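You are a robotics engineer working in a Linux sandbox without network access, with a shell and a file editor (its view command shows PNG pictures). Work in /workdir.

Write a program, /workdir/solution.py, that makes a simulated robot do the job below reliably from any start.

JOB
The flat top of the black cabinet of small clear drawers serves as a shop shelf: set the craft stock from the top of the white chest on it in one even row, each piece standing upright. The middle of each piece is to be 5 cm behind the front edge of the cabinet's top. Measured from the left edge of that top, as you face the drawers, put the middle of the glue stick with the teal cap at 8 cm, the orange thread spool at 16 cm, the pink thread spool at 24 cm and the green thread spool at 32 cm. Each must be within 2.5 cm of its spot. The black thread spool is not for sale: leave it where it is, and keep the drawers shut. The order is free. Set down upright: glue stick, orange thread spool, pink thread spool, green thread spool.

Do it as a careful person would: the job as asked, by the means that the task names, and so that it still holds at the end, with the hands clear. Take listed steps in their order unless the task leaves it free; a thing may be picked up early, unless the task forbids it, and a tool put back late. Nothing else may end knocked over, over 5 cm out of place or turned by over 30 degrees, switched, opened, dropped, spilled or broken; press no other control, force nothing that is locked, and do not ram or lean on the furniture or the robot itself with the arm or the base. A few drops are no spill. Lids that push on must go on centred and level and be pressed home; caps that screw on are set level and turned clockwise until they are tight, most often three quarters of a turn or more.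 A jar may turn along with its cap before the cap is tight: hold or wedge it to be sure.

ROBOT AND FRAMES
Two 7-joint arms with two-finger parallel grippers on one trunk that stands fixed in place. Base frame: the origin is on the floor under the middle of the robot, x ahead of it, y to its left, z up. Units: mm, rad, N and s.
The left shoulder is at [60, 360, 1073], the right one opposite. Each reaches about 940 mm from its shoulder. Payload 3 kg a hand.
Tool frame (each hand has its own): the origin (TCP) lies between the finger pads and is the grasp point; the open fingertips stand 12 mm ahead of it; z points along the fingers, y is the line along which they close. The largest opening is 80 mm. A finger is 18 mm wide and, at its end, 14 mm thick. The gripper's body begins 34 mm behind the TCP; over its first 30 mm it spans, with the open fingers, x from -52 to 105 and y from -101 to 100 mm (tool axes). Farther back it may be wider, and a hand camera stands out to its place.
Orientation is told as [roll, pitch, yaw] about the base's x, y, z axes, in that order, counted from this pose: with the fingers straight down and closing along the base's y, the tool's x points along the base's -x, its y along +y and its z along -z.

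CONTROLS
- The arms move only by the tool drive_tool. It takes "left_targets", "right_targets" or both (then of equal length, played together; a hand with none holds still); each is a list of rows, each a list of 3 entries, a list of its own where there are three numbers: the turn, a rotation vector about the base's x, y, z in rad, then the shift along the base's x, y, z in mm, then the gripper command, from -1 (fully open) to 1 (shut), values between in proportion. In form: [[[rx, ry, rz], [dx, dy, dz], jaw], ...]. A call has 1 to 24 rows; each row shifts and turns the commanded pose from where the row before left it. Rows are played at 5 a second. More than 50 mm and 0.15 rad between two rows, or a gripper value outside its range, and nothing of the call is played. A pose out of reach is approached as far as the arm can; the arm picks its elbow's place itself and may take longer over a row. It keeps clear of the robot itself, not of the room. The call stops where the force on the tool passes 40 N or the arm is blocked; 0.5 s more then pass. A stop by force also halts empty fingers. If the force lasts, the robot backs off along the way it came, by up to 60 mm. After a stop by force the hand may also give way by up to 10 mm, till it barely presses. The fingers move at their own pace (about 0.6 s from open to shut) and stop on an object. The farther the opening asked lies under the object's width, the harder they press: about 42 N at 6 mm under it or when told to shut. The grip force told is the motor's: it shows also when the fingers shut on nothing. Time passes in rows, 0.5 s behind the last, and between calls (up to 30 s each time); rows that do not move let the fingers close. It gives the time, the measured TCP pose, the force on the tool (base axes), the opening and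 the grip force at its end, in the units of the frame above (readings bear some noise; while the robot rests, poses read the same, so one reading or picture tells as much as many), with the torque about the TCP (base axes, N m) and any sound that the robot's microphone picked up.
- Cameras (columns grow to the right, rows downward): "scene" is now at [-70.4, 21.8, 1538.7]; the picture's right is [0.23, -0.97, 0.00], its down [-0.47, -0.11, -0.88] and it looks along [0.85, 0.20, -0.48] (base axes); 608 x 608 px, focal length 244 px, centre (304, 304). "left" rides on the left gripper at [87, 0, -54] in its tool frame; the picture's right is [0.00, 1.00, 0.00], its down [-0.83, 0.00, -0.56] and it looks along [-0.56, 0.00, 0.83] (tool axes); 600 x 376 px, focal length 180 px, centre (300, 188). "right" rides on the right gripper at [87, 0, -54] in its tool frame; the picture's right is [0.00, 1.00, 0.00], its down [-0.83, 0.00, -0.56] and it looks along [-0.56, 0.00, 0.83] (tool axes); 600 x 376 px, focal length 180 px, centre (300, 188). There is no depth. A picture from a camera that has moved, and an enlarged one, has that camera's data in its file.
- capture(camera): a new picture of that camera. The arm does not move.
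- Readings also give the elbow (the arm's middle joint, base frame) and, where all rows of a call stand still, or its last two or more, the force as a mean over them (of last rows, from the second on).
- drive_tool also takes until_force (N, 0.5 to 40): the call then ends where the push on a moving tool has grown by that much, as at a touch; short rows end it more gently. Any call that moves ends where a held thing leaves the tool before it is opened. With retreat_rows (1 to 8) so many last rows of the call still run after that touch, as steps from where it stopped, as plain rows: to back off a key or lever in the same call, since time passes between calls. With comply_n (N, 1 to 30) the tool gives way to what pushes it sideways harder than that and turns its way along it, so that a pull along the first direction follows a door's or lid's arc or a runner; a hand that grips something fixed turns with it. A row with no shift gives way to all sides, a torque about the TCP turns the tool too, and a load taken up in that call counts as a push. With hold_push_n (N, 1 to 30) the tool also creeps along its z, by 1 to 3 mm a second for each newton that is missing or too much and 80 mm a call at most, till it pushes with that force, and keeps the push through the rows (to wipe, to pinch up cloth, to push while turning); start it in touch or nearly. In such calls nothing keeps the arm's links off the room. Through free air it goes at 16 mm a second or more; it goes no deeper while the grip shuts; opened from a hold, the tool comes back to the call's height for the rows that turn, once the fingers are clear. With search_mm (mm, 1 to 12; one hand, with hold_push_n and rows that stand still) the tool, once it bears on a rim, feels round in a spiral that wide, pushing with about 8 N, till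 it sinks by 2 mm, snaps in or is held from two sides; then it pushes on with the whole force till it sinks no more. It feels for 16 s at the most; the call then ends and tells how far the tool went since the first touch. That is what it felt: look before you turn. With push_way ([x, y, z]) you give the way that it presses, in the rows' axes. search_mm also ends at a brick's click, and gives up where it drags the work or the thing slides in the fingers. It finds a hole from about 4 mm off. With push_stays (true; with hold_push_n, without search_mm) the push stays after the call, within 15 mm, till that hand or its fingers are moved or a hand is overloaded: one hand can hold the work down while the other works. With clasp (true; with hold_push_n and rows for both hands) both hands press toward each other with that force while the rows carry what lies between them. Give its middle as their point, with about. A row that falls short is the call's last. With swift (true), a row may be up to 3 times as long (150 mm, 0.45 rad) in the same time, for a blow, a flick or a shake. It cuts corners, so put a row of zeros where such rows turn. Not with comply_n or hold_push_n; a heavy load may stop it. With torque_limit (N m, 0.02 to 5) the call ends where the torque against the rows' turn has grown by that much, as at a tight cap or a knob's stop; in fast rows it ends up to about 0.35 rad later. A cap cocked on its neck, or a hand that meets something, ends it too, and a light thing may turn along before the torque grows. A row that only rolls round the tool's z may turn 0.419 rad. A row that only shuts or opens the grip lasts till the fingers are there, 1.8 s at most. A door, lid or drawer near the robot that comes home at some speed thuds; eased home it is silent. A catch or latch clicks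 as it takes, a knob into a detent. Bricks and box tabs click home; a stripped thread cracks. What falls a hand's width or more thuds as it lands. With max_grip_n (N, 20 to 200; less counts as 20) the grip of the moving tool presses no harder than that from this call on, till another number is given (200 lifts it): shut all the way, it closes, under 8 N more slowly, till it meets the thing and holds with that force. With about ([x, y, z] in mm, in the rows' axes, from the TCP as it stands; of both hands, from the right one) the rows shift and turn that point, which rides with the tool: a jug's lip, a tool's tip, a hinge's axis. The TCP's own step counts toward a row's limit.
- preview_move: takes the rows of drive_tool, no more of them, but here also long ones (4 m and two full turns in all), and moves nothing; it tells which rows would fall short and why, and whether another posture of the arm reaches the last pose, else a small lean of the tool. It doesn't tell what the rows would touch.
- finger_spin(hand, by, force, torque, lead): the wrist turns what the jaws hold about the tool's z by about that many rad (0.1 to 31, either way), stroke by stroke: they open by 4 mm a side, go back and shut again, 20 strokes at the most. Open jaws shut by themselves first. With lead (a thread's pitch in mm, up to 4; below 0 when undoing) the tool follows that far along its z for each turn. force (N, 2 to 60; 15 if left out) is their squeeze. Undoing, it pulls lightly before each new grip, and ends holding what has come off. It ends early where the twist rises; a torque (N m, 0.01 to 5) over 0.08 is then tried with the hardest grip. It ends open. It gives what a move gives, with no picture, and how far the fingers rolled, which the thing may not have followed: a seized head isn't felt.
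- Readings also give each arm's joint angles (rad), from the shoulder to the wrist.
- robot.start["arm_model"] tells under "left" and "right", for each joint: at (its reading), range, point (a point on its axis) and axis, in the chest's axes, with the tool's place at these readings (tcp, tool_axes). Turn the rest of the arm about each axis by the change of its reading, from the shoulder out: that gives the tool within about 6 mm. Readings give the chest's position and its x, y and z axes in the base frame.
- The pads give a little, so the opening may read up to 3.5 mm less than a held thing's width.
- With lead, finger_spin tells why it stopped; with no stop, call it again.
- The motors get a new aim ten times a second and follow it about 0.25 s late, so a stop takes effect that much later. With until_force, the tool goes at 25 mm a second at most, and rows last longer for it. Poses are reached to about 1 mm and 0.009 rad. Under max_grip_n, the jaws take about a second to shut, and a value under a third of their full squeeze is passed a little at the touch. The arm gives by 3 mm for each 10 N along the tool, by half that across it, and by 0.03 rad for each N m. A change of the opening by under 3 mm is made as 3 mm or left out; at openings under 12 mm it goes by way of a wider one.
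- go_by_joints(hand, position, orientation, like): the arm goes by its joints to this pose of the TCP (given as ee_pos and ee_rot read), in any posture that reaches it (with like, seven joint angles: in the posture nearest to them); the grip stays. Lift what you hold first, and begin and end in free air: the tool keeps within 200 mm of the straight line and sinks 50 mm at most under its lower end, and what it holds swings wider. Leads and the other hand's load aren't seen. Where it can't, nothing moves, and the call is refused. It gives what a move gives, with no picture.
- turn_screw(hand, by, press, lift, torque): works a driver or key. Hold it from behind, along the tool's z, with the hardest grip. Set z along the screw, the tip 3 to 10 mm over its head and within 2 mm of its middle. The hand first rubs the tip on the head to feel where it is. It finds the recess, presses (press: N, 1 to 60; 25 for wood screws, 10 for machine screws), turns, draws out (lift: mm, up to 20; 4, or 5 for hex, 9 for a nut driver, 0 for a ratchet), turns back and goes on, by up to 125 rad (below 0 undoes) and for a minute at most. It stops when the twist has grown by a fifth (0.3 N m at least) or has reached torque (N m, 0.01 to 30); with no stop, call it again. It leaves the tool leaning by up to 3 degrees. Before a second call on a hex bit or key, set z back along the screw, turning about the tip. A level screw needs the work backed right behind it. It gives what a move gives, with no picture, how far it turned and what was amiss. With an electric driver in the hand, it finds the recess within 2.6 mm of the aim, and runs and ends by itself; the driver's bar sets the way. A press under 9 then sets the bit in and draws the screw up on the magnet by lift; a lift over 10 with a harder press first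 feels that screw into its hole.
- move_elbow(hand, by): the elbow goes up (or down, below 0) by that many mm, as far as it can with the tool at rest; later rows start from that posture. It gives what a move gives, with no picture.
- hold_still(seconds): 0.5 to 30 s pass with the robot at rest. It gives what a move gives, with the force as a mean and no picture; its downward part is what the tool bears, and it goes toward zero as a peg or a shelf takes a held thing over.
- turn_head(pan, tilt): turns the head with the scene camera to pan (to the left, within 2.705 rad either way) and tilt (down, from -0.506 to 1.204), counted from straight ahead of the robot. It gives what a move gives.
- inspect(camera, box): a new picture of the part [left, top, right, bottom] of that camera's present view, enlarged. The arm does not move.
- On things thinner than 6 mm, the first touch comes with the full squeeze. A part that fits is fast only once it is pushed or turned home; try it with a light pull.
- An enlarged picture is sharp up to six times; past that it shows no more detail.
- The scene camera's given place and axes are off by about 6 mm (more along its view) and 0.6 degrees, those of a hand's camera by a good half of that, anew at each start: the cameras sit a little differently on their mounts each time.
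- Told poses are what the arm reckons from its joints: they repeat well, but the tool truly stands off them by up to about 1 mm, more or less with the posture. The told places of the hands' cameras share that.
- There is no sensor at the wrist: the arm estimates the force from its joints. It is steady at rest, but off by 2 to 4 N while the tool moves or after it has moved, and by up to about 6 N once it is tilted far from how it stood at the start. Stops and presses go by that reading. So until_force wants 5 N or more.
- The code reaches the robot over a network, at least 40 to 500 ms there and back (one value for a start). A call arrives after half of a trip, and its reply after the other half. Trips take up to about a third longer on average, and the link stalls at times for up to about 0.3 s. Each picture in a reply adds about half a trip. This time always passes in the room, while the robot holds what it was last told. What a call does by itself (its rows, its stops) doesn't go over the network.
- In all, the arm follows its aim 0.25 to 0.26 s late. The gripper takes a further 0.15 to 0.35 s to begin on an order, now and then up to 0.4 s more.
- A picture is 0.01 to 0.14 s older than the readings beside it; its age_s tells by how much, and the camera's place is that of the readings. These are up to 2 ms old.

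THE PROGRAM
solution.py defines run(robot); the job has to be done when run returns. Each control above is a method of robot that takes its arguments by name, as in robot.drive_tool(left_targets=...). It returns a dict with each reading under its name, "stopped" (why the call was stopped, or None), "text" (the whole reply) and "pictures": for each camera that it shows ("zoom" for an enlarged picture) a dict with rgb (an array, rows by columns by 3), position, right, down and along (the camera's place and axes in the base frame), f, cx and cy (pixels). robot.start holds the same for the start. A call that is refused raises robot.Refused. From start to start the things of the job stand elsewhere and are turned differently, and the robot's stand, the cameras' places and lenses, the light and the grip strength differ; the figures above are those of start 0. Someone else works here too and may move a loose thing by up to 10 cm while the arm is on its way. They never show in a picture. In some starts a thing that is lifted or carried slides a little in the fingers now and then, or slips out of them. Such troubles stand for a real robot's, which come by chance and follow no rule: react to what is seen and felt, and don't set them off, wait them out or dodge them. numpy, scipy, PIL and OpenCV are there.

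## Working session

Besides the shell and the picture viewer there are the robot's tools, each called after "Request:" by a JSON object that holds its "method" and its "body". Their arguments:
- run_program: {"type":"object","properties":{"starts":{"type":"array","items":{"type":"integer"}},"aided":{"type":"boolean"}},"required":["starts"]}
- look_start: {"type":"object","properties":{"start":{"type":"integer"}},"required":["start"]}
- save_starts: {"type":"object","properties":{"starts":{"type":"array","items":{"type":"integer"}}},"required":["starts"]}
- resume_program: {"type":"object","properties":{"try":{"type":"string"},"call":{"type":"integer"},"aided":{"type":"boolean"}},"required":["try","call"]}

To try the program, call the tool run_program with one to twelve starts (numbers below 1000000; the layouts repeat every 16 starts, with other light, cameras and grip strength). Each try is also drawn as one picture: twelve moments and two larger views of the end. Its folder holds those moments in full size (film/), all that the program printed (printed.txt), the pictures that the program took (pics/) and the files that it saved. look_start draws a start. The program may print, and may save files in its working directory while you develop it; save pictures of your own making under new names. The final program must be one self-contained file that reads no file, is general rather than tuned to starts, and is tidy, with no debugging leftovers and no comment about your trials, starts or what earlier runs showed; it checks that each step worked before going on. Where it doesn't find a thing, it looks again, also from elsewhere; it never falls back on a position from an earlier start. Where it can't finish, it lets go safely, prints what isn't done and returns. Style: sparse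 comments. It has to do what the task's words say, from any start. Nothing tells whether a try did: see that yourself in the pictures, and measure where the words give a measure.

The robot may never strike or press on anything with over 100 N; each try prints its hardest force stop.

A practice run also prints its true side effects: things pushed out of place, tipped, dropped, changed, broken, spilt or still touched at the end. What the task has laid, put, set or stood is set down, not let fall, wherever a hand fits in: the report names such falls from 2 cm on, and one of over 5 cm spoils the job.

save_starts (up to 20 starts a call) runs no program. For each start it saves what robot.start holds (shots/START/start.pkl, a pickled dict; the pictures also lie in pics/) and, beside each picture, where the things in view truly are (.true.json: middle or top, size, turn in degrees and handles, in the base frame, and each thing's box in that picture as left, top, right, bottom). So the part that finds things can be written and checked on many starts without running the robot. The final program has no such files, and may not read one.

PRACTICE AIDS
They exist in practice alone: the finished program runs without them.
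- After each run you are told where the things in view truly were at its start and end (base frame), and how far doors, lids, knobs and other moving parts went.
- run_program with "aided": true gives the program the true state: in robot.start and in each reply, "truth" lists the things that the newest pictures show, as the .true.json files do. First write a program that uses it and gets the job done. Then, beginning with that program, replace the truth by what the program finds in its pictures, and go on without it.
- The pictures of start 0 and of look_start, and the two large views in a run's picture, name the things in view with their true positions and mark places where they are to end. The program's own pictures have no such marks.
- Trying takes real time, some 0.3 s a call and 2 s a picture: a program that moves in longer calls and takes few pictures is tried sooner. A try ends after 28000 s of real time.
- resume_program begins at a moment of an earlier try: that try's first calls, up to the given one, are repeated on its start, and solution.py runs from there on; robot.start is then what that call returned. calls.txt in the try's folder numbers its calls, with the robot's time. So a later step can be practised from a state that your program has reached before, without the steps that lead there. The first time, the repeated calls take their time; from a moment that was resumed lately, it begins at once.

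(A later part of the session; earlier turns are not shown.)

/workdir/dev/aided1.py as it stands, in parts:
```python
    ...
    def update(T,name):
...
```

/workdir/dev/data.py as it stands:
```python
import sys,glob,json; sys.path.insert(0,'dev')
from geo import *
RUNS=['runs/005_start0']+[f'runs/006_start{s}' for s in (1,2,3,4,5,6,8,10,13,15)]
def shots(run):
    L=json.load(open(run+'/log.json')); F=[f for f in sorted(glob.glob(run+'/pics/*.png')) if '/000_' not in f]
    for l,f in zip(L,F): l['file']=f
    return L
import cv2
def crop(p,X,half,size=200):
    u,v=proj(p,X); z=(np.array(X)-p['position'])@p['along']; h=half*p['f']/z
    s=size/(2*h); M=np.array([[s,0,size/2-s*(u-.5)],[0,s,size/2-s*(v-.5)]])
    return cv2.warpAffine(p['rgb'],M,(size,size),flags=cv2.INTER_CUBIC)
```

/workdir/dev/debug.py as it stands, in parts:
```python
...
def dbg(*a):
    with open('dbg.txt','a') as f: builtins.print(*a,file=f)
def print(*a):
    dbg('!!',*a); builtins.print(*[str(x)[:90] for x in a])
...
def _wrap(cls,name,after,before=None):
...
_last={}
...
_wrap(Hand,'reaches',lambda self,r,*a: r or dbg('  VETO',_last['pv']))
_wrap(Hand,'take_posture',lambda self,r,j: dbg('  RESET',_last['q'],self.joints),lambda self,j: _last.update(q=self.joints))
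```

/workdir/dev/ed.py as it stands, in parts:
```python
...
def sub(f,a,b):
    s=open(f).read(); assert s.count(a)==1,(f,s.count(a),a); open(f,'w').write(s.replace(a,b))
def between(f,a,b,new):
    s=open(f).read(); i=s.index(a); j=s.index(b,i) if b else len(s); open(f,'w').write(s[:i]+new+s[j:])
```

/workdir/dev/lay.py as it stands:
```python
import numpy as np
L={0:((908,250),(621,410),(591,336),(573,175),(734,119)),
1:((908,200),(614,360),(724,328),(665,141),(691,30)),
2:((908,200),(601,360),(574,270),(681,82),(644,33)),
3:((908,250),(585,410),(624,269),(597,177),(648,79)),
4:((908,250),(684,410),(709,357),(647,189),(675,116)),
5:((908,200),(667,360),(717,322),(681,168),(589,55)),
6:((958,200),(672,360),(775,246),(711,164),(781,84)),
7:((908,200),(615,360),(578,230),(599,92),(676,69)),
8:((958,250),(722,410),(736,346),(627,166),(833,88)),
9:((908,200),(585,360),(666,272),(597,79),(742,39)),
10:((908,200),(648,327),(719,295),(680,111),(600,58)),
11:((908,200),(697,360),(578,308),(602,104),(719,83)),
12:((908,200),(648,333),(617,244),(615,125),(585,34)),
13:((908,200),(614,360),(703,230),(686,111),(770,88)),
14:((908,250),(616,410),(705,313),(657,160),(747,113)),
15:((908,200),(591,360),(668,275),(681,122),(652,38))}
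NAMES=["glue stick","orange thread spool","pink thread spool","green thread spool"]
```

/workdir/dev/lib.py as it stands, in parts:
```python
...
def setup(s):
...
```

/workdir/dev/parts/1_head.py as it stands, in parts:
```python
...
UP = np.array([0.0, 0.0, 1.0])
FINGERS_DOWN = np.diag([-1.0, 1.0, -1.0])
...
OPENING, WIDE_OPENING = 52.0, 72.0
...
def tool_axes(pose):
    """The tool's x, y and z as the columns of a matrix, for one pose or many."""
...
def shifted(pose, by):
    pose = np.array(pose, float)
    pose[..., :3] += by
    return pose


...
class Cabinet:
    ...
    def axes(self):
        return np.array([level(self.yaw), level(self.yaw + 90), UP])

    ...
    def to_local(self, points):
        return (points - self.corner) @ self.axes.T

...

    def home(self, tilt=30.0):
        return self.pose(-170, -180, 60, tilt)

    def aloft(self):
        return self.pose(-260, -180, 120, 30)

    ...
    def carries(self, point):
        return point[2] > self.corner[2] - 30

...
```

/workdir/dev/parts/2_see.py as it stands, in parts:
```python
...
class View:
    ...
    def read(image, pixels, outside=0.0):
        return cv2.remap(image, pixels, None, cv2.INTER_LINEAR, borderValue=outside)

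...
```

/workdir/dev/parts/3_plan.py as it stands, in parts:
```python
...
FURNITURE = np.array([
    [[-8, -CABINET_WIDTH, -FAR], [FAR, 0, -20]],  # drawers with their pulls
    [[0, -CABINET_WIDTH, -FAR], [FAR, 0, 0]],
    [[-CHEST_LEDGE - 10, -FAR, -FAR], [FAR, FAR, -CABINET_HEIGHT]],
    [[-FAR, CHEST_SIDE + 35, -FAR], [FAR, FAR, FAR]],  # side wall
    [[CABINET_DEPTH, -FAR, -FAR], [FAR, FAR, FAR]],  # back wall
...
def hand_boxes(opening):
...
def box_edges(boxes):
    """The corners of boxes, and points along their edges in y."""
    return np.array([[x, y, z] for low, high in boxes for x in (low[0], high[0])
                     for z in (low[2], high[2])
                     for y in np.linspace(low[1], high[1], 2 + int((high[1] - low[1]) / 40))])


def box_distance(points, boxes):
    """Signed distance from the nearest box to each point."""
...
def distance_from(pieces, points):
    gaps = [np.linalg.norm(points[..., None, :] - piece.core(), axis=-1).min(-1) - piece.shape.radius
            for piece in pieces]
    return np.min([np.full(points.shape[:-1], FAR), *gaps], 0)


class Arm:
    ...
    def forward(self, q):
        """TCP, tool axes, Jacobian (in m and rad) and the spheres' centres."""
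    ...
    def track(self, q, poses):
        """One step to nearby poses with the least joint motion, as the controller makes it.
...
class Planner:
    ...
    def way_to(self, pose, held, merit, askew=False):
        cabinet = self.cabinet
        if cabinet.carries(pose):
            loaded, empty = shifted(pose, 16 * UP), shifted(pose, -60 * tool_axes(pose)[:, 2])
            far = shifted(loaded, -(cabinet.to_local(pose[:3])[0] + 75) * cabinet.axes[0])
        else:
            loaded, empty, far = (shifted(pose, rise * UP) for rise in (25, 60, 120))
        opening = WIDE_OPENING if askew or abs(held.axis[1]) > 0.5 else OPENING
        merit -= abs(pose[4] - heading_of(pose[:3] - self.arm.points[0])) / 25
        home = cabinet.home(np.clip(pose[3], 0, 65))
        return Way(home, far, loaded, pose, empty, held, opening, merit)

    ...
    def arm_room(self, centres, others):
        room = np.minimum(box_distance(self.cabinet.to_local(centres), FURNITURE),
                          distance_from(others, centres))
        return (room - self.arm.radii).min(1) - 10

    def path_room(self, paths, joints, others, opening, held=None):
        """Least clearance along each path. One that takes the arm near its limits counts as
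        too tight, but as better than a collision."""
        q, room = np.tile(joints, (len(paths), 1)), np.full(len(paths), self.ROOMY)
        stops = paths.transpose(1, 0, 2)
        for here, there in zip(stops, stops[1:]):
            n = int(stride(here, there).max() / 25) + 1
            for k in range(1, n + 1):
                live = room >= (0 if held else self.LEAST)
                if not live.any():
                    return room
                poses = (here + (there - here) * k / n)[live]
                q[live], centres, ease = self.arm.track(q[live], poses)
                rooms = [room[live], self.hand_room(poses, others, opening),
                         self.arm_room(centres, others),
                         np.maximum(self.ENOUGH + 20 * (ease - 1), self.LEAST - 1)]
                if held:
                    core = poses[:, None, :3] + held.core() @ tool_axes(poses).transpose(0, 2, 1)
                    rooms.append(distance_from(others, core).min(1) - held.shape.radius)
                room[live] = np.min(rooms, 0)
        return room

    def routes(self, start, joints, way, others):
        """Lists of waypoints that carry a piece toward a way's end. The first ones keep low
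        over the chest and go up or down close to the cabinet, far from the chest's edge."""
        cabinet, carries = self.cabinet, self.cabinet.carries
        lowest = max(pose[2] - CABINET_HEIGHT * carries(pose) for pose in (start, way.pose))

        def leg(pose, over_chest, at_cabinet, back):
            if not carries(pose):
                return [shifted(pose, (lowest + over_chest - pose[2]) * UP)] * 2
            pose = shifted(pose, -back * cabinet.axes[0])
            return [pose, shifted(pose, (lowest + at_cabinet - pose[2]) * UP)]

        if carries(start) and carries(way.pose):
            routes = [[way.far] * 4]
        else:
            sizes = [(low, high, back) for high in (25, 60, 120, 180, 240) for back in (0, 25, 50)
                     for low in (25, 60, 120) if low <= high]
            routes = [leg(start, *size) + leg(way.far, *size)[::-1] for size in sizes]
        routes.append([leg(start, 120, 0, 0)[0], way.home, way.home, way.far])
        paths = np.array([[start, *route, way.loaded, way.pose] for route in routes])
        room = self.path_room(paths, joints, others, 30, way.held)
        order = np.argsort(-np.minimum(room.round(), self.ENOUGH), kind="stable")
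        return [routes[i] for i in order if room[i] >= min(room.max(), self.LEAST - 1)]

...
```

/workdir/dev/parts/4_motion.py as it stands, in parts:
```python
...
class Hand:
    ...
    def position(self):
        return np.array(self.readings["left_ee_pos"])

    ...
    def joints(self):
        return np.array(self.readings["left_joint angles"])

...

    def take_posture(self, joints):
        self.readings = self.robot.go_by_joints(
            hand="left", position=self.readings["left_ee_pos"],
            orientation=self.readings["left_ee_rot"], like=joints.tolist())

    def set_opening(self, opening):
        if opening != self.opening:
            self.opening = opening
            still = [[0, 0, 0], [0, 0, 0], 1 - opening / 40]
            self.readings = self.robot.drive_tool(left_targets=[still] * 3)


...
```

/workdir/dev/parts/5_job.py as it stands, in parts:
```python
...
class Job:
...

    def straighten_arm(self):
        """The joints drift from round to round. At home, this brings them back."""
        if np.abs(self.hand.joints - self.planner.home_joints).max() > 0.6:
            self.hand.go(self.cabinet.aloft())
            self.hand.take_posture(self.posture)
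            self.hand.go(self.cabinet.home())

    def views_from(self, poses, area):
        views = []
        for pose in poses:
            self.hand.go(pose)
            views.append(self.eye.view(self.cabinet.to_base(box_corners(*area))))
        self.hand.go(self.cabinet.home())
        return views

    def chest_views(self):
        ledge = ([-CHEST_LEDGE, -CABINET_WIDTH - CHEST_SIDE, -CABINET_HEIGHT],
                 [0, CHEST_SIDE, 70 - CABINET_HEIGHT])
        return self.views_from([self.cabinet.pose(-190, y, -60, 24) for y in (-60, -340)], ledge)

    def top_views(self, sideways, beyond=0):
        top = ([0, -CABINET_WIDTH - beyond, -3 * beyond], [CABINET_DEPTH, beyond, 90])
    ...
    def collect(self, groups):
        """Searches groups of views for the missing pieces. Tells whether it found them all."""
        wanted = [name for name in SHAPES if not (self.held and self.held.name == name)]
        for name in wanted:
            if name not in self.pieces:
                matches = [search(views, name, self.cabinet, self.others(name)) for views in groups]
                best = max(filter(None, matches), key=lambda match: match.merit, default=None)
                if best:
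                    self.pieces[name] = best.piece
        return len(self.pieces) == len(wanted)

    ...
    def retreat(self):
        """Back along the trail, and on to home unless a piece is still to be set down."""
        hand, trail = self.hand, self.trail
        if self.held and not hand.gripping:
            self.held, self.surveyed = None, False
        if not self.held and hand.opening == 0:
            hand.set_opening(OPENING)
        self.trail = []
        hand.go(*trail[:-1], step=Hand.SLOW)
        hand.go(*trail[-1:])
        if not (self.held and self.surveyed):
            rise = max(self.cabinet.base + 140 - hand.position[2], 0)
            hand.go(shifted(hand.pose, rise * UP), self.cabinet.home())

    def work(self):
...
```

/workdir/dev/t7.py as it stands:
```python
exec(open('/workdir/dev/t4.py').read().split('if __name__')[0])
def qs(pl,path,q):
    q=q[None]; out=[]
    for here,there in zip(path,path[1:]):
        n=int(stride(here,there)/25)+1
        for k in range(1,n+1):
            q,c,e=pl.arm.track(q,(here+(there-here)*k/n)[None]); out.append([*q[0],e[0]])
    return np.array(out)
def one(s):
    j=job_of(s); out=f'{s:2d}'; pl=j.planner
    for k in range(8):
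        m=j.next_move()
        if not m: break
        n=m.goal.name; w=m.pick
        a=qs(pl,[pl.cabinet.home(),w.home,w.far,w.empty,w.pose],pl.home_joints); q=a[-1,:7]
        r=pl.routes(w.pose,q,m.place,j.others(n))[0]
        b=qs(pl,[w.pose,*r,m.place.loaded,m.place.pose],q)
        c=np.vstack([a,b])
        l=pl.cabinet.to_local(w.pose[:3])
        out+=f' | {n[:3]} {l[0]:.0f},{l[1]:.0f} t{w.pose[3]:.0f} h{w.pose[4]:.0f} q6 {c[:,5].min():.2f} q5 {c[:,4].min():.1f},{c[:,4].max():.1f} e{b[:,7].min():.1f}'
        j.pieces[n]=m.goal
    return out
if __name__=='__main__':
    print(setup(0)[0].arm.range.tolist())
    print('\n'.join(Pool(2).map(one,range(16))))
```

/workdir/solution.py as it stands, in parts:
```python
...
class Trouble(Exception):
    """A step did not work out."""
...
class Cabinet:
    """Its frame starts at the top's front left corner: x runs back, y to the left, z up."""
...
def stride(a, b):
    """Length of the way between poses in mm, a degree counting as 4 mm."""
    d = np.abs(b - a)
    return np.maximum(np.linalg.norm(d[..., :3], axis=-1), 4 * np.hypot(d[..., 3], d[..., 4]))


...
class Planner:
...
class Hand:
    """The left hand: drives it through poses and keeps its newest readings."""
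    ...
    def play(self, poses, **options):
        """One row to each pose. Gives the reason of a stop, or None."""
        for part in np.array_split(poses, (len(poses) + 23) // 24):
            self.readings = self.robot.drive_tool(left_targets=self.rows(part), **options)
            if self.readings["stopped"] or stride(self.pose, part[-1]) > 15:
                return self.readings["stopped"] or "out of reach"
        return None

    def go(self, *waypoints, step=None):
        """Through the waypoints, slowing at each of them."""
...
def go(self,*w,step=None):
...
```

```bash
cd /workdir; export OMP_NUM_THREADS=1; cp -r dev/parts dev/parts_v3; cat dev/ed.py; cat > /tmp/e.py <<'EOF'
import sys; sys.path.insert(0,'/workdir/dev')
from ed import *
sub(H,'''    def home(self, tilt=30.0):
        return self.pose(-170, -180, 60, tilt)''','''    def home(self, tilt=30.0, heading=0.0):
        return self.pose(-170, -180, 60, tilt, heading)''')
sub(P,'''home = cabinet.home(np.clip(pose[3], 0, 65))''','''home = cabinet.home(*np.clip(pose[3:], [0, 0], [65, 30]))''')
sub(P,'''        """Least clearance along each path. One that takes the arm near its limits counts as
        too tight, but as better than a collision."""''','''        """Least clearance along each path. One that takes the arm near its limits counts as
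        too tight, but as better than a collision. A straight wrist may flip, so it counts as
        rather tight."""''')
sub(P,'''                         np.maximum(self.ENOUGH + 20 * (ease - 1), self.LEAST - 1)]''','''                         np.maximum(self.ENOUGH + 20 * (ease - 1), self.LEAST - 1),
                         np.maximum(60 * q[live, 5], 6 + 10 * np.clip(q[live, 5], -0.1, 0.1))]''')
sub(P,'''        def leg(pose, over_chest, at_cabinet, back):
            if not carries(pose):
                return [shifted(pose, (lowest + over_chest - pose[2]) * UP)] * 2
            pose = shifted(pose, -back * cabinet.axes[0])
            return [pose, shifted(pose, (lowest + at_cabinet - pose[2]) * UP)]
''','''        def leg(pose, over_chest, at_cabinet, back, turn):
            if not carries(pose):
                return [shifted(pose, (lowest + over_chest - pose[2]) * UP)] * 2
            pose = shifted(pose, -back * cabinet.axes[0])
            return [pose, np.array([*pose[:2], lowest + at_cabinet, pose[3], pose[4] + turn])]
''')
sub(P,'''            sizes = [(low, high, back) for high in (25, 60, 120, 180, 240) for back in (0, 25, 50)
                     for low in (25, 60, 120) if low <= high]''','''            sizes = [(low, high, back, turn) for high in (25, 60, 120, 180, 240)
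                     for back in (0, 25, 50) for low in (25, 60, 120) if low <= high
                     for turn in (25, 0)]''')
sub(P,'''leg(start, 120, 0, 0)[0]''','''leg(start, 120, 0, 0, 0)[0]''')
EOF
python3 /tmp/e.py; python3 dev/t7.py; python3 dev/t4.py
```

```text
H,S,P,M,J=[f'/workdir/dev/parts/{x}.py' for x in ('1_head','2_see','3_plan','4_motion','5_job')]
def sub(f,a,b):
    s=open(f).read(); assert s.count(a)==1,(f,s.count(a),a); open(f,'w').write(s.replace(a,b))
def between(f,a,b,new):
    s=open(f).read(); i=s.index(a); j=s.index(b,i) if b else len(s); open(f,'w').write(s[:i]+new+s[j:])
[[-2.86234, 2.86234], [-1.72788, 1.72788], [-2.86234, 2.86234], [0.10472, 3.03687], [-2.86234, 2.86234], [-0.57596, 3.12414], [-3.64774, 2.07694]]
 0 | gre -96,-332 t45 h15 q6 0.22 q5 -1.6,-0.3 e3.2 | pin -257,-276 t45 h15 q6 0.23 q5 -2.0,-0.3 e2.7 | ora -239,-115 t45 h30 q6 0.22 q5 -2.0,-0.3 e2.6 | glu -209,-41 t55 h30 q6 0.27 q5 -2.3,-0.3 e2.3
 1 | pin -165,-260 t45 h15 q6 0.17 q5 -1.8,-0.3 e3.0 | glu -216,-41 t55 h30 q6 0.35 q5 -2.2,-0.3 e2.6 | gre -138,-371 t35 h60 q6 0.59 q5 -1.0,-0.3 e1.8 | ora -106,-73 t45 h30 q6 0.33 q5 -1.7,-0.3 e3.6
 2 | ora -256,-131 t45 h15 q6 0.15 q5 -2.3,-0.2 e2.4 | glu -229,-41 t55 h30 q6 0.29 q5 -2.2,-0.3 e2.5 | pin -148,-318 t25 h15 q6 0.36 q5 -0.7,-0.2 e1.1 | gre -183,-366 t35 h225 q6 0.54 q5 -0.7,0.6 e0.9
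 3 | pin -233,-274 t45 h15 q6 0.19 q5 -1.9,-0.3 e3.0 | ora -206,-182 t45 h15 q6 0.18 q5 -2.2,-0.3 e2.7 | glu -245,-41 t55 h30 q6 0.21 q5 -2.4,-0.3 e2.1 | gre -179,-370 t35 h225 q6 0.57 q5 -0.7,0.7 e2.5
 4 | gre -155,-335 t45 h30 q6 0.20 q5 -1.5,-0.3 e3.1 | pin -183,-262 t45 h15 q6 0.19 q5 -1.9,-0.3 e3.1 | ora -120,-95 t45 h75 q6 0.17 q5 -1.6,-0.3 e3.0 | glu -146,-41 t55 h30 q6 0.23 q5 -2.2,-0.3 e2.6
 5 | gre -241,-345 t45 h0 q6 0.20 q5 -2.0,-0.3 e2.8 | pin -149,-233 t45 h15 q6 0.15 q5 -1.8,-0.3 e2.9 | glu -163,-41 t55 h30 q6 0.32 q5 -2.1,-0.4 e3.1 | ora -113,-79 t45 h30 q6 0.30 q5 -1.7,-0.3 e3.5
 6 | gre -99,-318 t50 h45 q6 0.37 q5 -1.4,-0.3 e1.3 | pin -169,-237 t45 h15 q6 0.21 q5 -1.7,-0.3 e2.4 | ora -105,-155 t45 h30 q6 0.19 q5 -1.4,-0.3 e3.0 | glu -208,-41 t55 h30 q6 0.33 q5 -2.1,-0.3 e3.1
 7 | gre -153,-333 t45 h75 q6 0.22 q5 -1.6,-0.3 e2.9 | pin -231,-308 t45 h0 q6 0.20 q5 -2.1,-0.3 e3.1 | ora -252,-171 t45 h15 q6 0.18 q5 -2.1,-0.3 e2.6 | glu -215,-41 t55 h30 q6 0.29 q5 -2.2,-0.3 e2.6
 8 | pin -253,-285 t45 h15 q6 0.26 q5 -1.9,-0.2 e3.0 | gre -47,-363 t50 h15 q6 0.39 q5 -1.3,-0.2 e2.0 | ora -144,-106 t45 h45 q6 0.15 q5 -1.4,-0.2 e2.7 | glu -158,-41 t55 h30 q6 0.22 q5 -2.1,-0.2 e3.0
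 9 | gre -88,-362 t45 h15 q6 0.16 q5 -1.5,-0.3 e2.7 | pin -233,-321 t45 h0 q6 0.17 q5 -2.0,-0.3 e3.0 | ora -163,-130 t45 h60 q6 0.16 q5 -1.5,-0.3 e3.0 | glu -245,-41 t55 h30 q6 0.28 q5 -2.2,-0.3 e2.3
10 | gre -230,-342 t45 h0 q6 0.22 q5 -2.0,-0.3 e2.8 | pin -150,-290 t45 h15 q6 0.15 q5 -1.6,-0.3 e2.9 | glu -182,-74 t55 h30 q6 0.33 q5 -2.1,-0.3 e3.1 | ora -111,-106 t45 h30 q6 0.34 q5 -1.6,-0.3 e3.7
11 | gre -111,-318 t45 h15 q6 0.17 q5 -1.5,-0.3 e2.7 | pin -228,-296 t45 h0 q6 0.17 q5 -2.1,-0.3 e3.0 | ora -252,-93 t45 h30 q6 0.17 q5 -2.0,-0.3 e2.5 | glu -133,-41 t55 h30 q6 0.28 q5 -2.1,-0.3 e3.2
12 | pin -214,-276 t40 h45 q6 0.25 q5 -1.4,-0.3 e2.9 | ora -213,-157 t45 h15 q6 0.21 q5 -2.1,-0.3 e3.1 | glu -182,-68 t55 h30 q6 0.29 q5 -2.1,-0.3 e3.1 | gre -245,-365 t45 h-15 q6 0.13 q5 -2.3,-0.3 e2.5
13 | pin -144,-290 t45 h15 q6 0.16 q5 -1.6,-0.3 e2.9 | gre -60,-313 t45 h15 q6 0.39 q5 -1.3,-0.3 e3.5 | ora -127,-171 t45 h15 q6 0.14 q5 -1.9,-0.3 e2.9 | glu -216,-41 t55 h30 q6 0.29 q5 -2.2,-0.3 e2.6
14 | gre -83,-337 t35 h15 q6 0.20 q5 -0.7,-0.2 e2.5 | pin -173,-291 t45 h30 q6 0.18 q5 -1.5,-0.3 e3.0 | ora -124,-138 t45 h45 q6 0.16 q5 -1.5,-0.3 e3.0 | glu -214,-41 t55 h30 q6 0.21 q5 -2.3,-0.3 e2.2
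15 | ora -161,-127 t45 h60 q6 0.16 q5 -1.7,-0.3 e3.0 | glu -239,-41 t55 h30 q6 0.29 q5 -2.2,-0.3 e2.3 | pin -148,-279 t30 h30 q6 0.49 q5 -0.9,-0.3 e2.3 | gre -178,-361 t40 h-30 q6 -0.34 q5 -0.4,0.3 e1.0
 0 | gre r14/14/13 t45 h15>-15 up25,25 x-75 | pin r14/14/14 t45 h15>-8 up25,25 x-75 | ora r14/14/11 t45 h30>0 up25,60 x-75 | glu r18/14/14 t55 h30>22 up25,25 x-75 left [] 5s
 1 | pin r14/14/11 t45 h15>-15 up25,25 x-75 | glu r18/18/18 t55 h30>22 up25,120 x-75 | gre r14/14/11 t35 h60>0 up25,25 x-75 | ora r14/7/7 t45 h30>8 up25,25 x-75 left [] 7s
 2 | ora r14/14/9 t45 h15>-8 up60,60 x-100 | glu r18/15/13 t55 h30>15 up25,25 x-75 | pin r5/9/10 t25 h15>-8 up25,25 x-100 | gre r9/14/8 t35 h225>0 up120,334 x-170 left [] 9s
 3 | pin r14/14/12 t45 h15>-8 up25,25 x-75 | ora r14/14/11 t45 h15>0 up25,25 x-75 | glu r18/14/13 t55 h30>22 up25,25 x-75 | gre r13/14/13 t35 h225>8 up120,334 x-170 left [] 7s
 4 | gre r13/14/12 t45 h30>-15 up25,25 x-75 | pin r14/14/11 t45 h15>-8 up25,25 x-75 | ora r14/14/10 t45 h75>0 up25,25 x-75 | glu r18/14/14 t55 h30>22 up25,25 x-75 left [] 6s
 5 | gre r14/14/12 t45 h0>-22 up25,25 x-75 | pin r14/14/9 t45 h15>-15 up25,25 x-75 | glu r12/18/18 t55 h30>22 up60,120 x-75 | ora r14/7/7 t45 h30>8 up25,25 x-75 left [] 5s
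 6 | gre r14/13/13 t50 h45>-8 up25,25 x-75 | pin r14/14/13 t45 h15>-15 up25,25 x-75 | ora r14/14/12 t45 h30>-8 up25,25 x-75 | glu r18/15/13 t55 h30>15 up25,25 x-75 left [] 5s
 7 | gre r11/14/13 t45 h75>-22 up25,25 x-75 | pin r13/14/12 t45 h0>-15 up25,25 x-75 | ora r14/14/11 t45 h15>-8 up25,25 x-75 | glu r18/15/13 t55 h30>15 up25,25 x-75 left [] 5s
 8 | pin r14/14/14 t45 h15>-8 up25,25 x-75 | gre r12/14/12 t50 h15>8 up25,25 x-75 | ora r14/14/9 t45 h45>-8 up25,60 x-75 | glu r18/14/13 t55 h30>22 up25,25 x-75 left [] 5s
 9 | gre r14/14/9 t45 h15>-22 up25,25 x-75 | pin r14/14/10 t45 h0>-15 up25,25 x-75 | ora r14/14/10 t45 h60>-8 up25,60 x-75 | glu r18/15/13 t55 h30>15 up25,25 x-75 left [] 5s
10 | gre r14/14/11 t45 h0>-22 up25,60 x-75 | pin r14/14/9 t45 h15>-15 up25,25 x-75 | glu r18/18/18 t55 h30>22 up25,120 x-75 | ora r14/7/7 t45 h30>8 up25,25 x-75 left [] 6s
11 | gre r14/14/10 t45 h15>-22 up25,25 x-75 | pin r13/14/10 t45 h0>-15 up25,25 x-75 | ora r14/14/10 t45 h30>-8 up25,60 x-75 | glu r18/15/13 t55 h30>15 up25,25 x-75 left [] 5s
12 | pin r11/14/14 t40 h45>-15 up25,25 x-75 | ora r14/14/12 t45 h15>-8 up25,120 x-75 | glu r18/15/13 t55 h30>15 up25,25 x-75 | gre r8/14/14 t45 h-15>0 up25,25 x-75 left [] 7s
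13 | pin r14/14/10 t45 h15>-15 up25,25 x-75 | gre r14/14/14 t45 h15>0 up25,25 x-75 | ora r14/14/9 t45 h15>-8 up25,25 x-75 | glu r18/15/13 t55 h30>15 up25,25 x-75 left [] 5s
14 | gre r14/14/11 t35 h15>-15 up25,25 x-75 | pin r14/14/11 t45 h30>-8 up25,25 x-75 | ora r14/14/10 t45 h45>0 up25,25 x-75 | glu r18/14/13 t55 h30>22 up25,25 x-75 left [] 5s
15 | ora r14/14/10 t45 h60>-8 up25,25 x-75 | glu r18/15/13 t55 h30>15 up25,25 x-75 | pin r15/15/15 t30 h30>8 up25,25 x-100 | gre r5/14/5 t40 h-30>0 up25,25 x-75 left [] 9s
```

```bash
cd /workdir; cat > /tmp/e.py <<'EOF'
import sys; sys.path.insert(0,'/workdir/dev')
from ed import *
between(M,'    def go(self, *waypoints','    def feel_down','''    def go(self, *waypoints, step=None):
        """Through the waypoints, slowing at each of them. If the arm gets stuck with a piece,
        it goes back to the first."""
        step = step or (self.CARRYING if self.gripping else self.FAST)
        legs = []
        for here, there in zip([self.pose, *waypoints], waypoints):
            share = np.linspace(0, 1, int(1.3 * stride(here, there) / step) + 2)[1:]
            share -= 0.3 * np.sin(2 * np.pi * share) / (2 * np.pi)
            legs.append(here + np.outer(share, there - here))
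        stopped = legs and self.play(np.vstack(legs))
        if stopped:
            if self.gripping:
                passed = np.argmin([stride(leg, self.pose).min() for leg in legs])
                self.go(*waypoints[:passed][::-1])
            raise Trouble(f"the hand stopped on its way: {stopped}")

''')
EOF
python3 /tmp/e.py
cat > dev/x_stuck.py <<'EOF'

# dev only: force the route that got stuck
_routes=Planner.routes
_n=[0]
def routes(self,start,joints,way,others):
    _n[0]+=1
    if _n[0]>1: return _routes(self,start,joints,way,others)
    a=shifted(start,25*UP); a0=a.copy(); a0[4]=0; b=way.far.copy(); b[2]=a[2]
    return [[a,a0,b,way.far]]
Planner.routes=routes
EOF
cat dev/build.sh; dev/build.sh dev/x_stuck.py; tail -5 solution.py
```

```text
#!/bin/bash
cd /workdir; cat dev/parts/*.py > solution.py; [ "$1" = final ] || cat dev/debug.py $1 >> solution.py; python3 -c "import ast;ast.parse(open('solution.py').read())"; wc -l solution.py
1424 solution.py
    _n[0]+=1
    if _n[0]>1: return _routes(self,start,joints,way,others)
    a=shifted(start,25*UP); a0=a.copy(); a0[4]=0; b=way.far.copy(); b[2]=a[2]
    return [[a,a0,b,way.far]]
Planner.routes=routes
```

Request:
{"method": "run_program", "body": {"starts": [32]}}

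```text
start 32: the program ran to its end; ended at 293 s after 129 calls; force stops 0; side effects: thread spool tipped; picture: runs/025_start32/film.png
truly, at the start (base frame, mm): glue stick middle [621.0, 410.0, 861.0], turned -90.0 degrees; button cabinet top top [908.0, 250.0, 1120.0], turned -90.0 degrees; thread spool middle [591.0, 336.0, 841.0], turned -107.0 degrees; thread spool middle [573.0, 175.0, 841.0], turned 176.0 degrees; thread spool middle [734.0, 119.0, 841.0], turned -27.0 degrees
truly, at the end (base frame, mm): glue stick middle [621.0, 410.0, 861.0], turned -90.0 degrees; button cabinet top top [908.0, 250.0, 1120.0], turned -90.0 degrees; thread spool middle [591.0, 336.0, 841.0], turned -107.0 degrees; thread spool middle [573.0, 175.0, 841.0], turned 176.0 degrees; thread spool middle [789.0, 166.0, 841.0], turned -96.0 degrees; top third button cabinet drawer middle [903.0, 201.0, 1068.0], slid to 0.0 (shut 0.0, open 125.0); second third button cabinet drawer middle [903.0, 201.0, 995.0], slid to 0.0 (shut 0.0, open 125.0); top second button cabinet drawer middle [903.0, 298.0, 1068.0], slid to 0.0 (shut 0.0, open 125.0); top right button cabinet drawer middle [903.0, 104.0, 1068.0], slid to 0.0 (shut 0.0, open 125.0); second second button cabinet drawer middle [903.0, 298.0, 995.0], slid to 0.0 (shut 0.0, open 125.0); second right button cabinet drawer middle [903.0, 104.0, 995.0], slid to 0.0 (shut 0.0, open 125.0); third third button cabinet drawer middle [903.0, 201.0, 922.0], slid to 0.0 (shut 0.0, open 125.0); glue stick cap middle [621.0, 410.0, 900.0], turned -90.0 degrees; top left button cabinet drawer middle [903.0, 395.0, 1068.0], slid to 0.0 (shut 0.0, open 125.0); third second button cabinet drawer middle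 [903.0, 298.0, 922.0], slid to 0.0 (shut 0.0, open 125.0); third right button cabinet drawer middle [903.0, 104.0, 922.0], slid to 0.0 (shut 0.0, open 125.0)
truly, parts that move: pattern book front half turns from 0 (shut) to 180 (open) degrees: -0 at the start, -0 to -0 on the way, -0 at the end; top third button cabinet drawer slides from 0 (shut) to 125 (open) mm: 0 at the start, 0 to 0 on the way, 0 at the end; top second button cabinet drawer slides from 0 (shut) to 125 (open) mm: 0 at the start, 0 to 0 on the way, 0 at the end; top left button cabinet drawer slides from 0 (shut) to 125 (open) mm: 0 at the start, 0 to 0 on the way, 0 at the end; top right button cabinet drawer slides from 0 (shut) to 125 (open) mm: 0 at the start, 0 to 0 on the way, 0 at the end; second second button cabinet drawer slides from 0 (shut) to 125 (open) mm: 0 at the start, 0 to 0 on the way, 0 at the end; second third button cabinet drawer slides from 0 (shut) to 125 (open) mm: 0 at the start, 0 to 0 on the way, 0 at the end; second left button cabinet drawer slides from 0 (shut) to 125 (open) mm: 0 at the start, 0 to 0 on the way, 0 at the end
ped on its way: out of reach
the hand stopped on its way: out of reach
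the hand stopped on its way: out of reach
the hand stopped on its way: out of reach
the hand stopped on its way: out of reach
the hand stopped on its way: out of reach
the hand stopped on its way: out of reach
the hand stopped on its way: out of reach
the hand stopped on its way: out of reach
the hand stopped on its way: out of reach
the hand stopped on its way: out of reach
the hand stopped on its way: out of reach
the hand stopped on its way: out of reach
the hand stopped on its way: out of reach
the hand stopped on its way: out of reach
the hand stopped on its way: out of reach
the hand stopped on its way: out of reach
the hand stopped on its way: out of reach
the hand stopped on its way: out of reach
the hand stopped on its way: out of reach
the hand stopped on its way: out of reach
the hand stopped on its way: out of reach
the hand stopped on its way: out of reach
the hand stopped on its way: out of reach
the hand stopped on its way: out of reach
the hand stopped on its way: out of reach
the hand stopped on its way: out of reach
the hand stopped on its way: out of reach
the hand stopped on its way: out of reach
the hand stopped on its way: out of reach
the hand stopped on its way: out of reach
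the hand stopped on its way: out of reach
the hand stopped on its way: out of reach
the hand stopped on its way: out of reach
the hand stopped on its way: out of reach
the hand stopped on its way: out of reach
the hand stopped on its way: out of reach
the hand stopped on its way: stopped in row 10 (left hand): the held thing left the tool; 
the hand stopped on its way: out of reach
the hand stopped on its way: out of reach
the hand stopped on its way: out of reach
the hand stopped on its way: out of reach
the hand stopped on its way: out of reach
the hand stopped on its way: out of reach
the hand stopped on its way: out of reach
the hand stopped on its way: out of reach
the hand stopped on its way: out of reach
the hand stopped on its way: out of reach
the hand stopped on its way: out of reach
the hand stopped on its way: out of reach
the hand stopped on its way: out of reach
the hand stopped on its way: out of reach
Stopped: the hand stopped on its way: out of reach
Not done: the green thread spool was not found.
Not done: the pink thread spool is not standing in its place.
Not done: the orange thread spool is not standing in its place.
Not done: the glue stick is not standing in its place.
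```

```bash
cd /workdir; grep -v '^!!' runs/025_start32/dbg.txt | awk 'NR<=24 || NR%8==0' | cut -c1-170; sed -n 26,42p runs/025_start32/calls.txt
```

```text
cabinet [ 829.8  451.3 1119.8] -0.2 mount [ 84.3   1.5 -49.6]
cabinet [ 828.3  449.4 1120.6] -0.3 mount [ 84.3   1.5 -49.6]
survey gre [733.5 116.1 842.1] [  0.   0. 100.] | pin [572.8 172.7 842.1] [  0.   0. 100.] | ora [591.2 333.8 842.1] [  0.   0. 100.] | glu [621.2 407.5 866.1] [  0.   0.
move green thread spool room 14 14 [731.4 115.6 846.7  45.   15. ] [ 874.7  129.8 1146.7   45.   -15. ] t41
  look#4 t54 [732. 115. 967.  45.  15.] w51.9 gre [734.5 117.5 842.1] [  0.   0. 100.] 
  look#5 t56 [733. 118. 907.  45.  15.] w51.9 gre [734.1 118.  842.1] [  0.   0. 100.] 
  look#6 t60 [732. 118. 846.  45.  15.] w51.9 gre [734.9 117.7 842.1] [  0.   0. 100.] 
  STOP out of reach [ 750.9  131.3 1070.6   44.9  -15.1] 16.0 [ 0.5  0.6 -0.3  1.2 -2.9 -0.6 -0.1]
  STOP out of reach [731.1 117.  936.8  45.7  14.9] 16.0 [ 1.   1.1 -0.9  1.2 -2.9 -0.6  0.7]
  STOP out of reach [730.6 117.5 939.7  45.6  14.9] 16.0 [ 1.   1.  -0.9  1.2 -2.8 -0.6  0.7]
  STOP out of reach [730.3 117.8 943.5  45.7  15. ] 16.0 [ 1.   1.  -0.9  1.2 -2.8 -0.6  0.7]
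  STOP out of reach [730.3 117.6 945.5  45.7  15. ] 16.0 [ 1.   1.  -0.9  1.2 -2.8 -0.6  0.7]
  STOP out of reach [730.1 118.8 947.   46.2  15. ] 16.0 [ 1.   1.  -0.9  1.2 -2.9 -0.6  0.7]
  STOP out of reach [729.7 118.5 950.4  46.2  15. ] 16.0 [ 1.   1.  -0.9  1.2 -2.9 -0.6  0.7]
  STOP out of reach [729.4 119.2 952.1  46.2  15. ] 16.0 [ 1.   1.  -0.9  1.2 -2.9 -0.6  0.7]
  STOP out of reach [729.3 119.5 954.2  46.2  14.5] 16.0 [ 1.   1.  -0.9  1.2 -2.9 -0.6  0.7]
  STOP out of reach [729.1 119.4 956.7  46.2  14.4] 16.0 [ 1.   1.  -0.9  1.2 -2.9 -0.6  0.7]
  STOP out of reach [716.2 142.1 995.7  43.9  12.2] 16.0 [ 1.   0.8 -0.9  1.3 -2.9 -0.6  0.6]
  STOP out of reach [ 716.6  146.  1000.4   43.6   11.9] 16.0 [ 1.   0.8 -0.9  1.3 -2.8 -0.6  0.5]
  STOP out of reach [ 713.5  151.1 1006.4   43.2   11.3] 16.0 [ 1.   0.8 -0.9  1.4 -2.8 -0.6  0.5]
  STOP out of reach [ 711.7  155.8 1013.    42.9   10.5] 16.0 [ 1.   0.8 -0.9  1.4 -2.8 -0.6  0.5]
  STOP out of reach [ 708.1  160.1 1020.7   42.9   10.4] 16.0 [ 1.   0.7 -0.9  1.4 -2.9 -0.6  0.4]
  STOP out of reach [ 710.2  156.  1013.1   43.    10.3] 16.0 [ 1.   0.8 -0.9  1.4 -2.9 -0.6  0.5]
  joints differ [ 1.1  1.  -1.   1.3 -2.8 -0.5  0.6] [ 1.1  1.  -1.1  1.3 -2.5 -0.6  0.5] [726.1 120.9 960.8  46.6  13.3]
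  STOP out of reach [ 706.5  160.3 1019.9   42.3    9.5] 16.0 [ 1.   0.7 -0.9  1.4 -2.9 -0.6  0.4]
  STOP out of reach [ 705.2  164.8 1026.5   41.8    7.9] 16.0 [ 1.   0.7 -0.9  1.4 -2.8 -0.6  0.4]
  STOP out of reach [ 702.5  166.  1031.9   42.     7.8] 16.0 [ 1.   0.7 -0.9  1.4 -2.8 -0.6  0.4]
  STOP out of reach [ 701.5  169.4 1035.5   41.3    6.9] 16.0 [ 1.   0.7 -0.9  1.4 -2.9 -0.6  0.3]
  STOP out of reach [ 698.3  176.9 1047.2   41.5    6. ] 16.0 [ 1.   0.6 -0.9  1.5 -2.9 -0.6  0.3]
  STOP out of reach [ 697.8  176.  1047.1   41.3    5.7] 16.0 [ 1.   0.6 -0.9  1.4 -2.9 -0.6  0.3]
  STOP stopped in row 10 (left hand): the held thing left the tool; the commanded pose is now the measured one [ 696.1  180.5 1053.1   41.2    4.6] 0.0 [ 1.   0.6 -0.9  1
  STOP out of reach [ 684.9  194.3 1075.2   41.9    3.7] 52.3 [ 1.   0.5 -0.9  1.5 -2.9 -0.6  0.2]
26 56.9 s capture
27 59.8 s drive_tool
28 60.3 s capture
29 63.1 s drive_tool
30 63.8 s preview_move
31 67.9 s drive_tool
32 70.6 s drive_tool
33 75.8 s drive_tool
34 77.9 s drive_tool
35 79.2 s drive_tool
36 80.4 s drive_tool
37 81.7 s drive_tool
38 83.0 s drive_tool
39 84.4 s drive_tool
40 85.7 s drive_tool
41 87.0 s drive_tool
42 88.3 s drive_tool
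```

```bash
cd /workdir; export OMP_NUM_THREADS=1; cat > /tmp/b.py <<'EOF'
exec(open('/workdir/dev/lib.py').read())
np.set_printoptions(precision=2,suppress=True,linewidth=200)
pl,cab,P=setup(0)
q=pl.home_joints[None]; h=cab.home()
for k in range(1,11): q,_,e=pl.arm.track(q,(h+(cab.aloft()-h)*k/10)[None])
post=q[0]; print(post)
for q0 in ([0.5,0.6,-0.3,1.2,-2.86,-0.57,-0.1],[1,1.1,-0.9,1.2,-2.86,-0.57,0.7],[0.7,0.4,-0.5,1.5,-2.86,-0.57,-0.1]):
    Q=np.linspace(q0,post,13); tcp,axes,_,c=pl.arm.forward(Q)
    edges=tcp[:,None]+box_edges(hand_boxes(30))@axes.transpose(0,2,1)
    print(np.c_[cab.to_local(tcp).round(),box_distance(cab.to_local(edges),FURNITURE).min(1).round(),pl.arm_room(c,[]).round()])
EOF
python3 /tmp/b.py
```

```text
[ 0.3  -0.43 -0.09  2.25 -0.19  0.81 -2.83]
[[ -82. -321.  -36.   52.  137.]
 [ -81. -348.    2.   53.  152.]
 [ -79. -363.   47.   70.  155.]
 [ -76. -365.   94.   98.  158.]
 [ -76. -354.  138.  123.  159.]
 [ -78. -332.  174.   97.  147.]
 [ -85. -302.  200.   84.  136.]
 [ -97. -268.  212.   81.  126.]
 [-116. -236.  211.   86.  117.]
 [-142. -208.  199.   98.  108.]
 [-175. -188.  177.  123.   99.]
 [-215. -178.  149.  159.   92.]
 [-260. -180.  120.  202.   86.]]
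[[-105. -321. -225.   56.   84.]
 [ -96. -339. -212.   48.   89.]
 [ -82. -356. -178.   42.  101.]
 [ -66. -362. -130.   37.  117.]
 [ -52. -353.  -74.   28.  114.]
 [ -44. -331.  -17.   22.  123.]
 [ -45. -299.   33.   43.  145.]
 [ -57. -262.   73.   78.  158.]
 [ -81. -227.  101.  114.  136.]
 [-115. -199.  117.  134.  118.]
 [-157. -181.  125.  142.  103.]
 [-206. -175.  125.  166.   92.]
 [-260. -180.  120.  202.   86.]]
[[-148. -296.  -25.  119.  175.]
 [-143. -325.    3.  113.  183.]
 [-135. -342.   40.  117.  173.]
 [-127. -346.   81.  129.  159.]
 [-120. -338.  121.  148.  147.]
 [-116. -317.  155.  130.  135.]
 [-117. -289.  179.  116.  124.]
 [-124. -258.  192.  109.  114.]
 [-138. -227.  192.  109.  106.]
 [-159. -202.  183.  118.   99.]
 [-187. -184.  165.  137.   93.]
 [-221. -177.  143.  167.   89.]
 [-260. -180.  120.  202.   86.]]
```

```bash
cd /workdir; cat > /tmp/e.py <<'EOF'
import sys; sys.path.insert(0,'/workdir/dev')
from ed import *
between(M,'    def go(self, *waypoints','    def feel_down','''    def go(self, *waypoints, step=None):
        """Through the waypoints, slowing at each of them."""
        step = step or (self.CARRYING if self.gripping else self.FAST)
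        poses = []
        for here, there in zip([self.pose, *waypoints], waypoints):
            share = np.linspace(0, 1, int(np.ceil(1.3 * stride(here, there) / step)) + 1)[1:]
            share -= 0.3 * np.sin(2 * np.pi * share) / (2 * np.pi)
            poses += list(here + np.outer(share, there - here))
        stopped = poses and self.play(np.array(poses))
        if stopped:
            raise Trouble(f"the hand stopped on its way: {stopped}")

''')
between(M,'    def take_posture','    def set_opening','''    def swing(self, pose, joints):
        """Goes by the joints to a pose, in the posture nearest to the given one."""
        orientation = Rotation.from_matrix(tool_axes(pose) @ FINGERS_DOWN).as_euler("xyz")
        try:
            self.readings = self.robot.go_by_joints(hand="left", position=pose[:3].tolist(),
                                                    orientation=orientation.tolist(),
                                                    like=joints.tolist())
        except self.robot.Refused as reason:
            raise Trouble(f"the arm could not change its posture: {reason}") from reason

''')
sub(P,'''    def routes(self, start''','''    def swing_room(self, joints, goal, others):
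        """Least clearance while the joints turn evenly from one posture to another."""
        tcp, axes, _, centres = self.arm.forward(np.linspace(joints, goal, 25))
        edges = tcp[:, None] + box_edges(hand_boxes(WIDE_OPENING)) @ axes.transpose(0, 2, 1)
        return min(box_distance(self.cabinet.to_local(edges), FURNITURE).min(),
                   distance_from(others, edges).min(), self.arm_room(centres, others).min())

    def routes(self, start''')
between(J,'    def straighten_arm','    def views_from','''    def straighten_arm(self):
        """The joints drift from round to round. This brings them back, and ends at home."""
        if np.abs(self.hand.joints - self.planner.home_joints).max() > 0.6:
            self.hand.go(self.cabinet.aloft())
            self.hand.swing(self.cabinet.aloft(), self.posture)
            self.hand.go(self.cabinet.home())

    def go_home(self):
        """If the arm has run into its joints' limits, it swings free where there is room."""
        hand, cabinet = self.hand, self.cabinet
        rise = max(cabinet.base + 140 - hand.position[2], 0)
        try:
            hand.go(shifted(hand.pose, rise * UP), cabinet.home())
        except Trouble:
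            room = self.planner.swing_room(hand.joints, self.posture, self.pieces.values())
            if hand.readings["stopped"] or room < Planner.ROOMY:
                raise
            hand.swing(cabinet.aloft(), self.posture)
            hand.go(cabinet.home())

''')
sub(J,'''            rise = max(self.cabinet.base + 140 - hand.position[2], 0)
            hand.go(shifted(hand.pose, rise * UP), self.cabinet.home())
''','''            self.go_home()
''')
sub(J,'''            if name not in self.pieces:
                print(f"Not done: the {name} was not found.")
''','''            if self.held and self.held.name == name:
                print(f"Not done: the {name} could not be set down.")
            elif name not in self.pieces:
                print(f"Not done: the {name} was not found.")
''')
sub('/workdir/dev/debug.py','''_wrap(Hand,'take_posture',lambda self,r,j: dbg('  RESET',_last['q'],self.joints),lambda self,j: _last.update(q=self.joints))''','''_wrap(Hand,'swing',lambda self,r,p,j: dbg('  RESET',_last['q'],self.joints,self.pose),lambda self,p,j: _last.update(q=self.joints))
_wrap(Planner,'swing_room',lambda self,r,*a: dbg('  swing room',r))''')
EOF
python3 /tmp/e.py; dev/build.sh dev/x_stuck.py; grep -n "text" runs/025_start32/dbg.txt | head -2
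```

```text
1447 solution.py
```

Request:
{"method": "run_program", "body": {"starts": [32]}}

```text
start 32: the program ran to its end; ended at 186 s after 152 calls; force stops 0; side effects: thread spool is still touched; picture: runs/026_start32/film.png
truly, at the start (base frame, mm): glue stick middle [621.0, 410.0, 861.0], turned -90.0 degrees; button cabinet top top [908.0, 250.0, 1120.0], turned -90.0 degrees; thread spool middle [591.0, 336.0, 841.0], turned -107.0 degrees; thread spool middle [573.0, 175.0, 841.0], turned 176.0 degrees; thread spool middle [734.0, 119.0, 841.0], turned -27.0 degrees
truly, at the end (base frame, mm): glue stick middle [621.0, 410.0, 861.0], turned -90.0 degrees; button cabinet top top [908.0, 250.0, 1120.0], turned -90.0 degrees; thread spool middle [591.0, 336.0, 841.0], turned -107.0 degrees; thread spool middle [573.0, 175.0, 841.0], turned 176.0 degrees; thread spool middle [700.0, 200.0, 1107.0], turned -51.0 degrees; top third button cabinet drawer middle [903.0, 201.0, 1068.0], slid to 0.0 (shut 0.0, open 125.0); top right button cabinet drawer middle [903.0, 104.0, 1068.0], slid to 0.0 (shut 0.0, open 125.0); top second button cabinet drawer middle [903.0, 298.0, 1068.0], slid to 0.0 (shut 0.0, open 125.0); second third button cabinet drawer middle [903.0, 201.0, 995.0], slid to 0.0 (shut 0.0, open 125.0); second right button cabinet drawer middle [903.0, 104.0, 995.0], slid to 0.0 (shut 0.0, open 125.0); second second button cabinet drawer middle [903.0, 298.0, 995.0], slid to 0.0 (shut 0.0, open 125.0); third third button cabinet drawer middle [903.0, 201.0, 922.0], slid to 0.0 (shut 0.0, open 125.0); top left button cabinet drawer middle [903.0, 395.0, 1068.0], slid to 0.0 (shut 0.0, open 125.0); third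 right button cabinet drawer middle [903.0, 104.0, 922.0], slid to 0.0 (shut 0.0, open 125.0); third second button cabinet drawer middle [903.0, 298.0, 922.0], slid to 0.0 (shut 0.0, open 125.0); glue stick cap middle [621.0, 410.0, 900.0], turned -90.0 degrees
truly, parts that move: pattern book front half turns from 0 (shut) to 180 (open) degrees: -0 at the start, -0 to -0 on the way, -0 at the end; top third button cabinet drawer slides from 0 (shut) to 125 (open) mm: 0 at the start, 0 to 0 on the way, 0 at the end; top second button cabinet drawer slides from 0 (shut) to 125 (open) mm: 0 at the start, 0 to 0 on the way, 0 at the end; top left button cabinet drawer slides from 0 (shut) to 125 (open) mm: 0 at the start, 0 to 0 on the way, 0 at the end; top right button cabinet drawer slides from 0 (shut) to 125 (open) mm: 0 at the start, 0 to 0 on the way, 0 at the end; second second button cabinet drawer slides from 0 (shut) to 125 (open) mm: 0 at the start, 0 to 0 on the way, 0 at the end; second third button cabinet drawer slides from 0 (shut) to 125 (open) mm: 0 at the start, 0 to 0 on the way, 0 at the end; second left button cabinet drawer slides from 0 (shut) to 125 (open) mm: 0 at the start, 0 to 0 on the way, 0 at the end
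ved
the arm could not change its posture: it found no way there; nothing moved
the arm could not change its posture: it found no way there; nothing moved
the arm could not change its posture: it found no way there; nothing moved
the arm could not change its posture: it found no way there; nothing moved
the arm could not change its posture: it found no way there; nothing moved
the arm could not change its posture: it found no way there; nothing moved
the arm could not change its posture: it found no way there; nothing moved
the arm could not change its posture: it found no way there; nothing moved
the arm could not change its posture: it found no way there; nothing moved
the arm could not change its posture: it found no way there; nothing moved
the arm could not change its posture: it found no way there; nothing moved
the arm could not change its posture: it found no way there; nothing moved
the arm could not change its posture: it found no way there; nothing moved
the arm could not change its posture: it found no way there; nothing moved
the arm could not change its posture: it found no way there; nothing moved
the arm could not change its posture: it found no way there; nothing moved
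the arm could not change its posture: it found no way there; nothing moved
the arm could not change its posture: it found no way there; nothing moved
the arm could not change its posture: it found no way there; nothing moved
the arm could not change its posture: it found no way there; nothing moved
the arm could not change its posture: it found no way there; nothing moved
the arm could not change its posture: it found no way there; nothing moved
the arm could not change its posture: it found no way there; nothing moved
the arm could not change its posture: it found no way there; nothing moved
the arm could not change its posture: it found no way there; nothing moved
the arm could not change its posture: it found no way there; nothing moved
the arm could not change its posture: it found no way there; nothing moved
the arm could not change its posture: it found no way there; nothing moved
the arm could not change its posture: it found no way there; nothing moved
Stopped: the arm could not change its posture: it found no way there; nothing moved
Not done: the green thread spool could not be set down.
Not done: the pink thread spool is not standing in its place.
Not done: the orange thread spool is not standing in its place.
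Not done: the glue stick is not standing in its place.
```

```bash
cd /workdir; sed -n 29,36p runs/026_start32/calls.txt; grep -v '^!!' runs/026_start32/dbg.txt | sed -n 8,16p | cut -c1-150; cat dev/parts/*.py > solution.py; cat >> solution.py <<'EOF'

def run(robot):
    np.set_printoptions(precision=2,suppress=True,linewidth=200)
    hand=Hand(robot); hand.opening=0
    cab=Cabinet(np.array([828,449.4,1120.]),0.)
    post=np.array([0.3,-0.43,-0.09,2.25,-0.19,0.81,-2.83])
    print(hand.pose,hand.joints)
    p=hand.pose
    for name,goal in (('same',p),('back',shifted(p,[-80,0,0])),('backup',shifted(p,[-80,0,100])),('up',shifted(p,[0,0,150])),('home',cab.home()),('home45',cab.home(45)),('high',cab.pose(-200,-300,150,30)),('aloft',cab.aloft())):
        try:
            hand.swing(goal,post); print(name,'OK',hand.pose,hand.joints,hand.width); break
        except Trouble as t: print(name,t)
EOF
```

```text
29 67.0 s drive_tool
30 67.6 s preview_move
31 71.7 s drive_tool
32 74.5 s drive_tool
33 76.0 s drive_tool
34 78.1 s drive_tool
35 80.1 s drive_tool
36 82.0 s drive_tool
  STOP out of reach [ 751.9  131.  1074.7   45.4  -14.9] 16.0 [ 0.5  0.6 -0.4  1.2 -2.9 -0.6 -0.1]
  STOP out of reach [ 745.7  138.9 1079.7   45.3  -14.4] 16.0 [ 0.5  0.6 -0.4  1.2 -2.9 -0.6 -0.1]
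  swing room 43.698616
  RESET [ 0.5  0.6 -0.4  1.2 -2.9 -0.6 -0.1] [ 0.5  0.6 -0.4  1.2 -2.9 -0.6 -0.1] [ 745.7  138.9 1079.7   45.3  -14.4]
  STOP out of reach [ 739.7  146.4 1084.3   44.9  -13.4] 16.0 [ 0.5  0.6 -0.4  1.3 -2.9 -0.6 -0.1]
  swing room 50.21426
  RESET [ 0.5  0.6 -0.4  1.3 -2.9 -0.6 -0.1] [ 0.5  0.6 -0.4  1.3 -2.9 -0.6 -0.1] [ 739.7  146.4 1084.3   44.9  -13.4]
  STOP out of reach [ 733.5  154.1 1088.4   44.6  -12.9] 16.0 [ 0.6  0.5 -0.4  1.3 -2.9 -0.6 -0.1]
  swing room 56.42993
```

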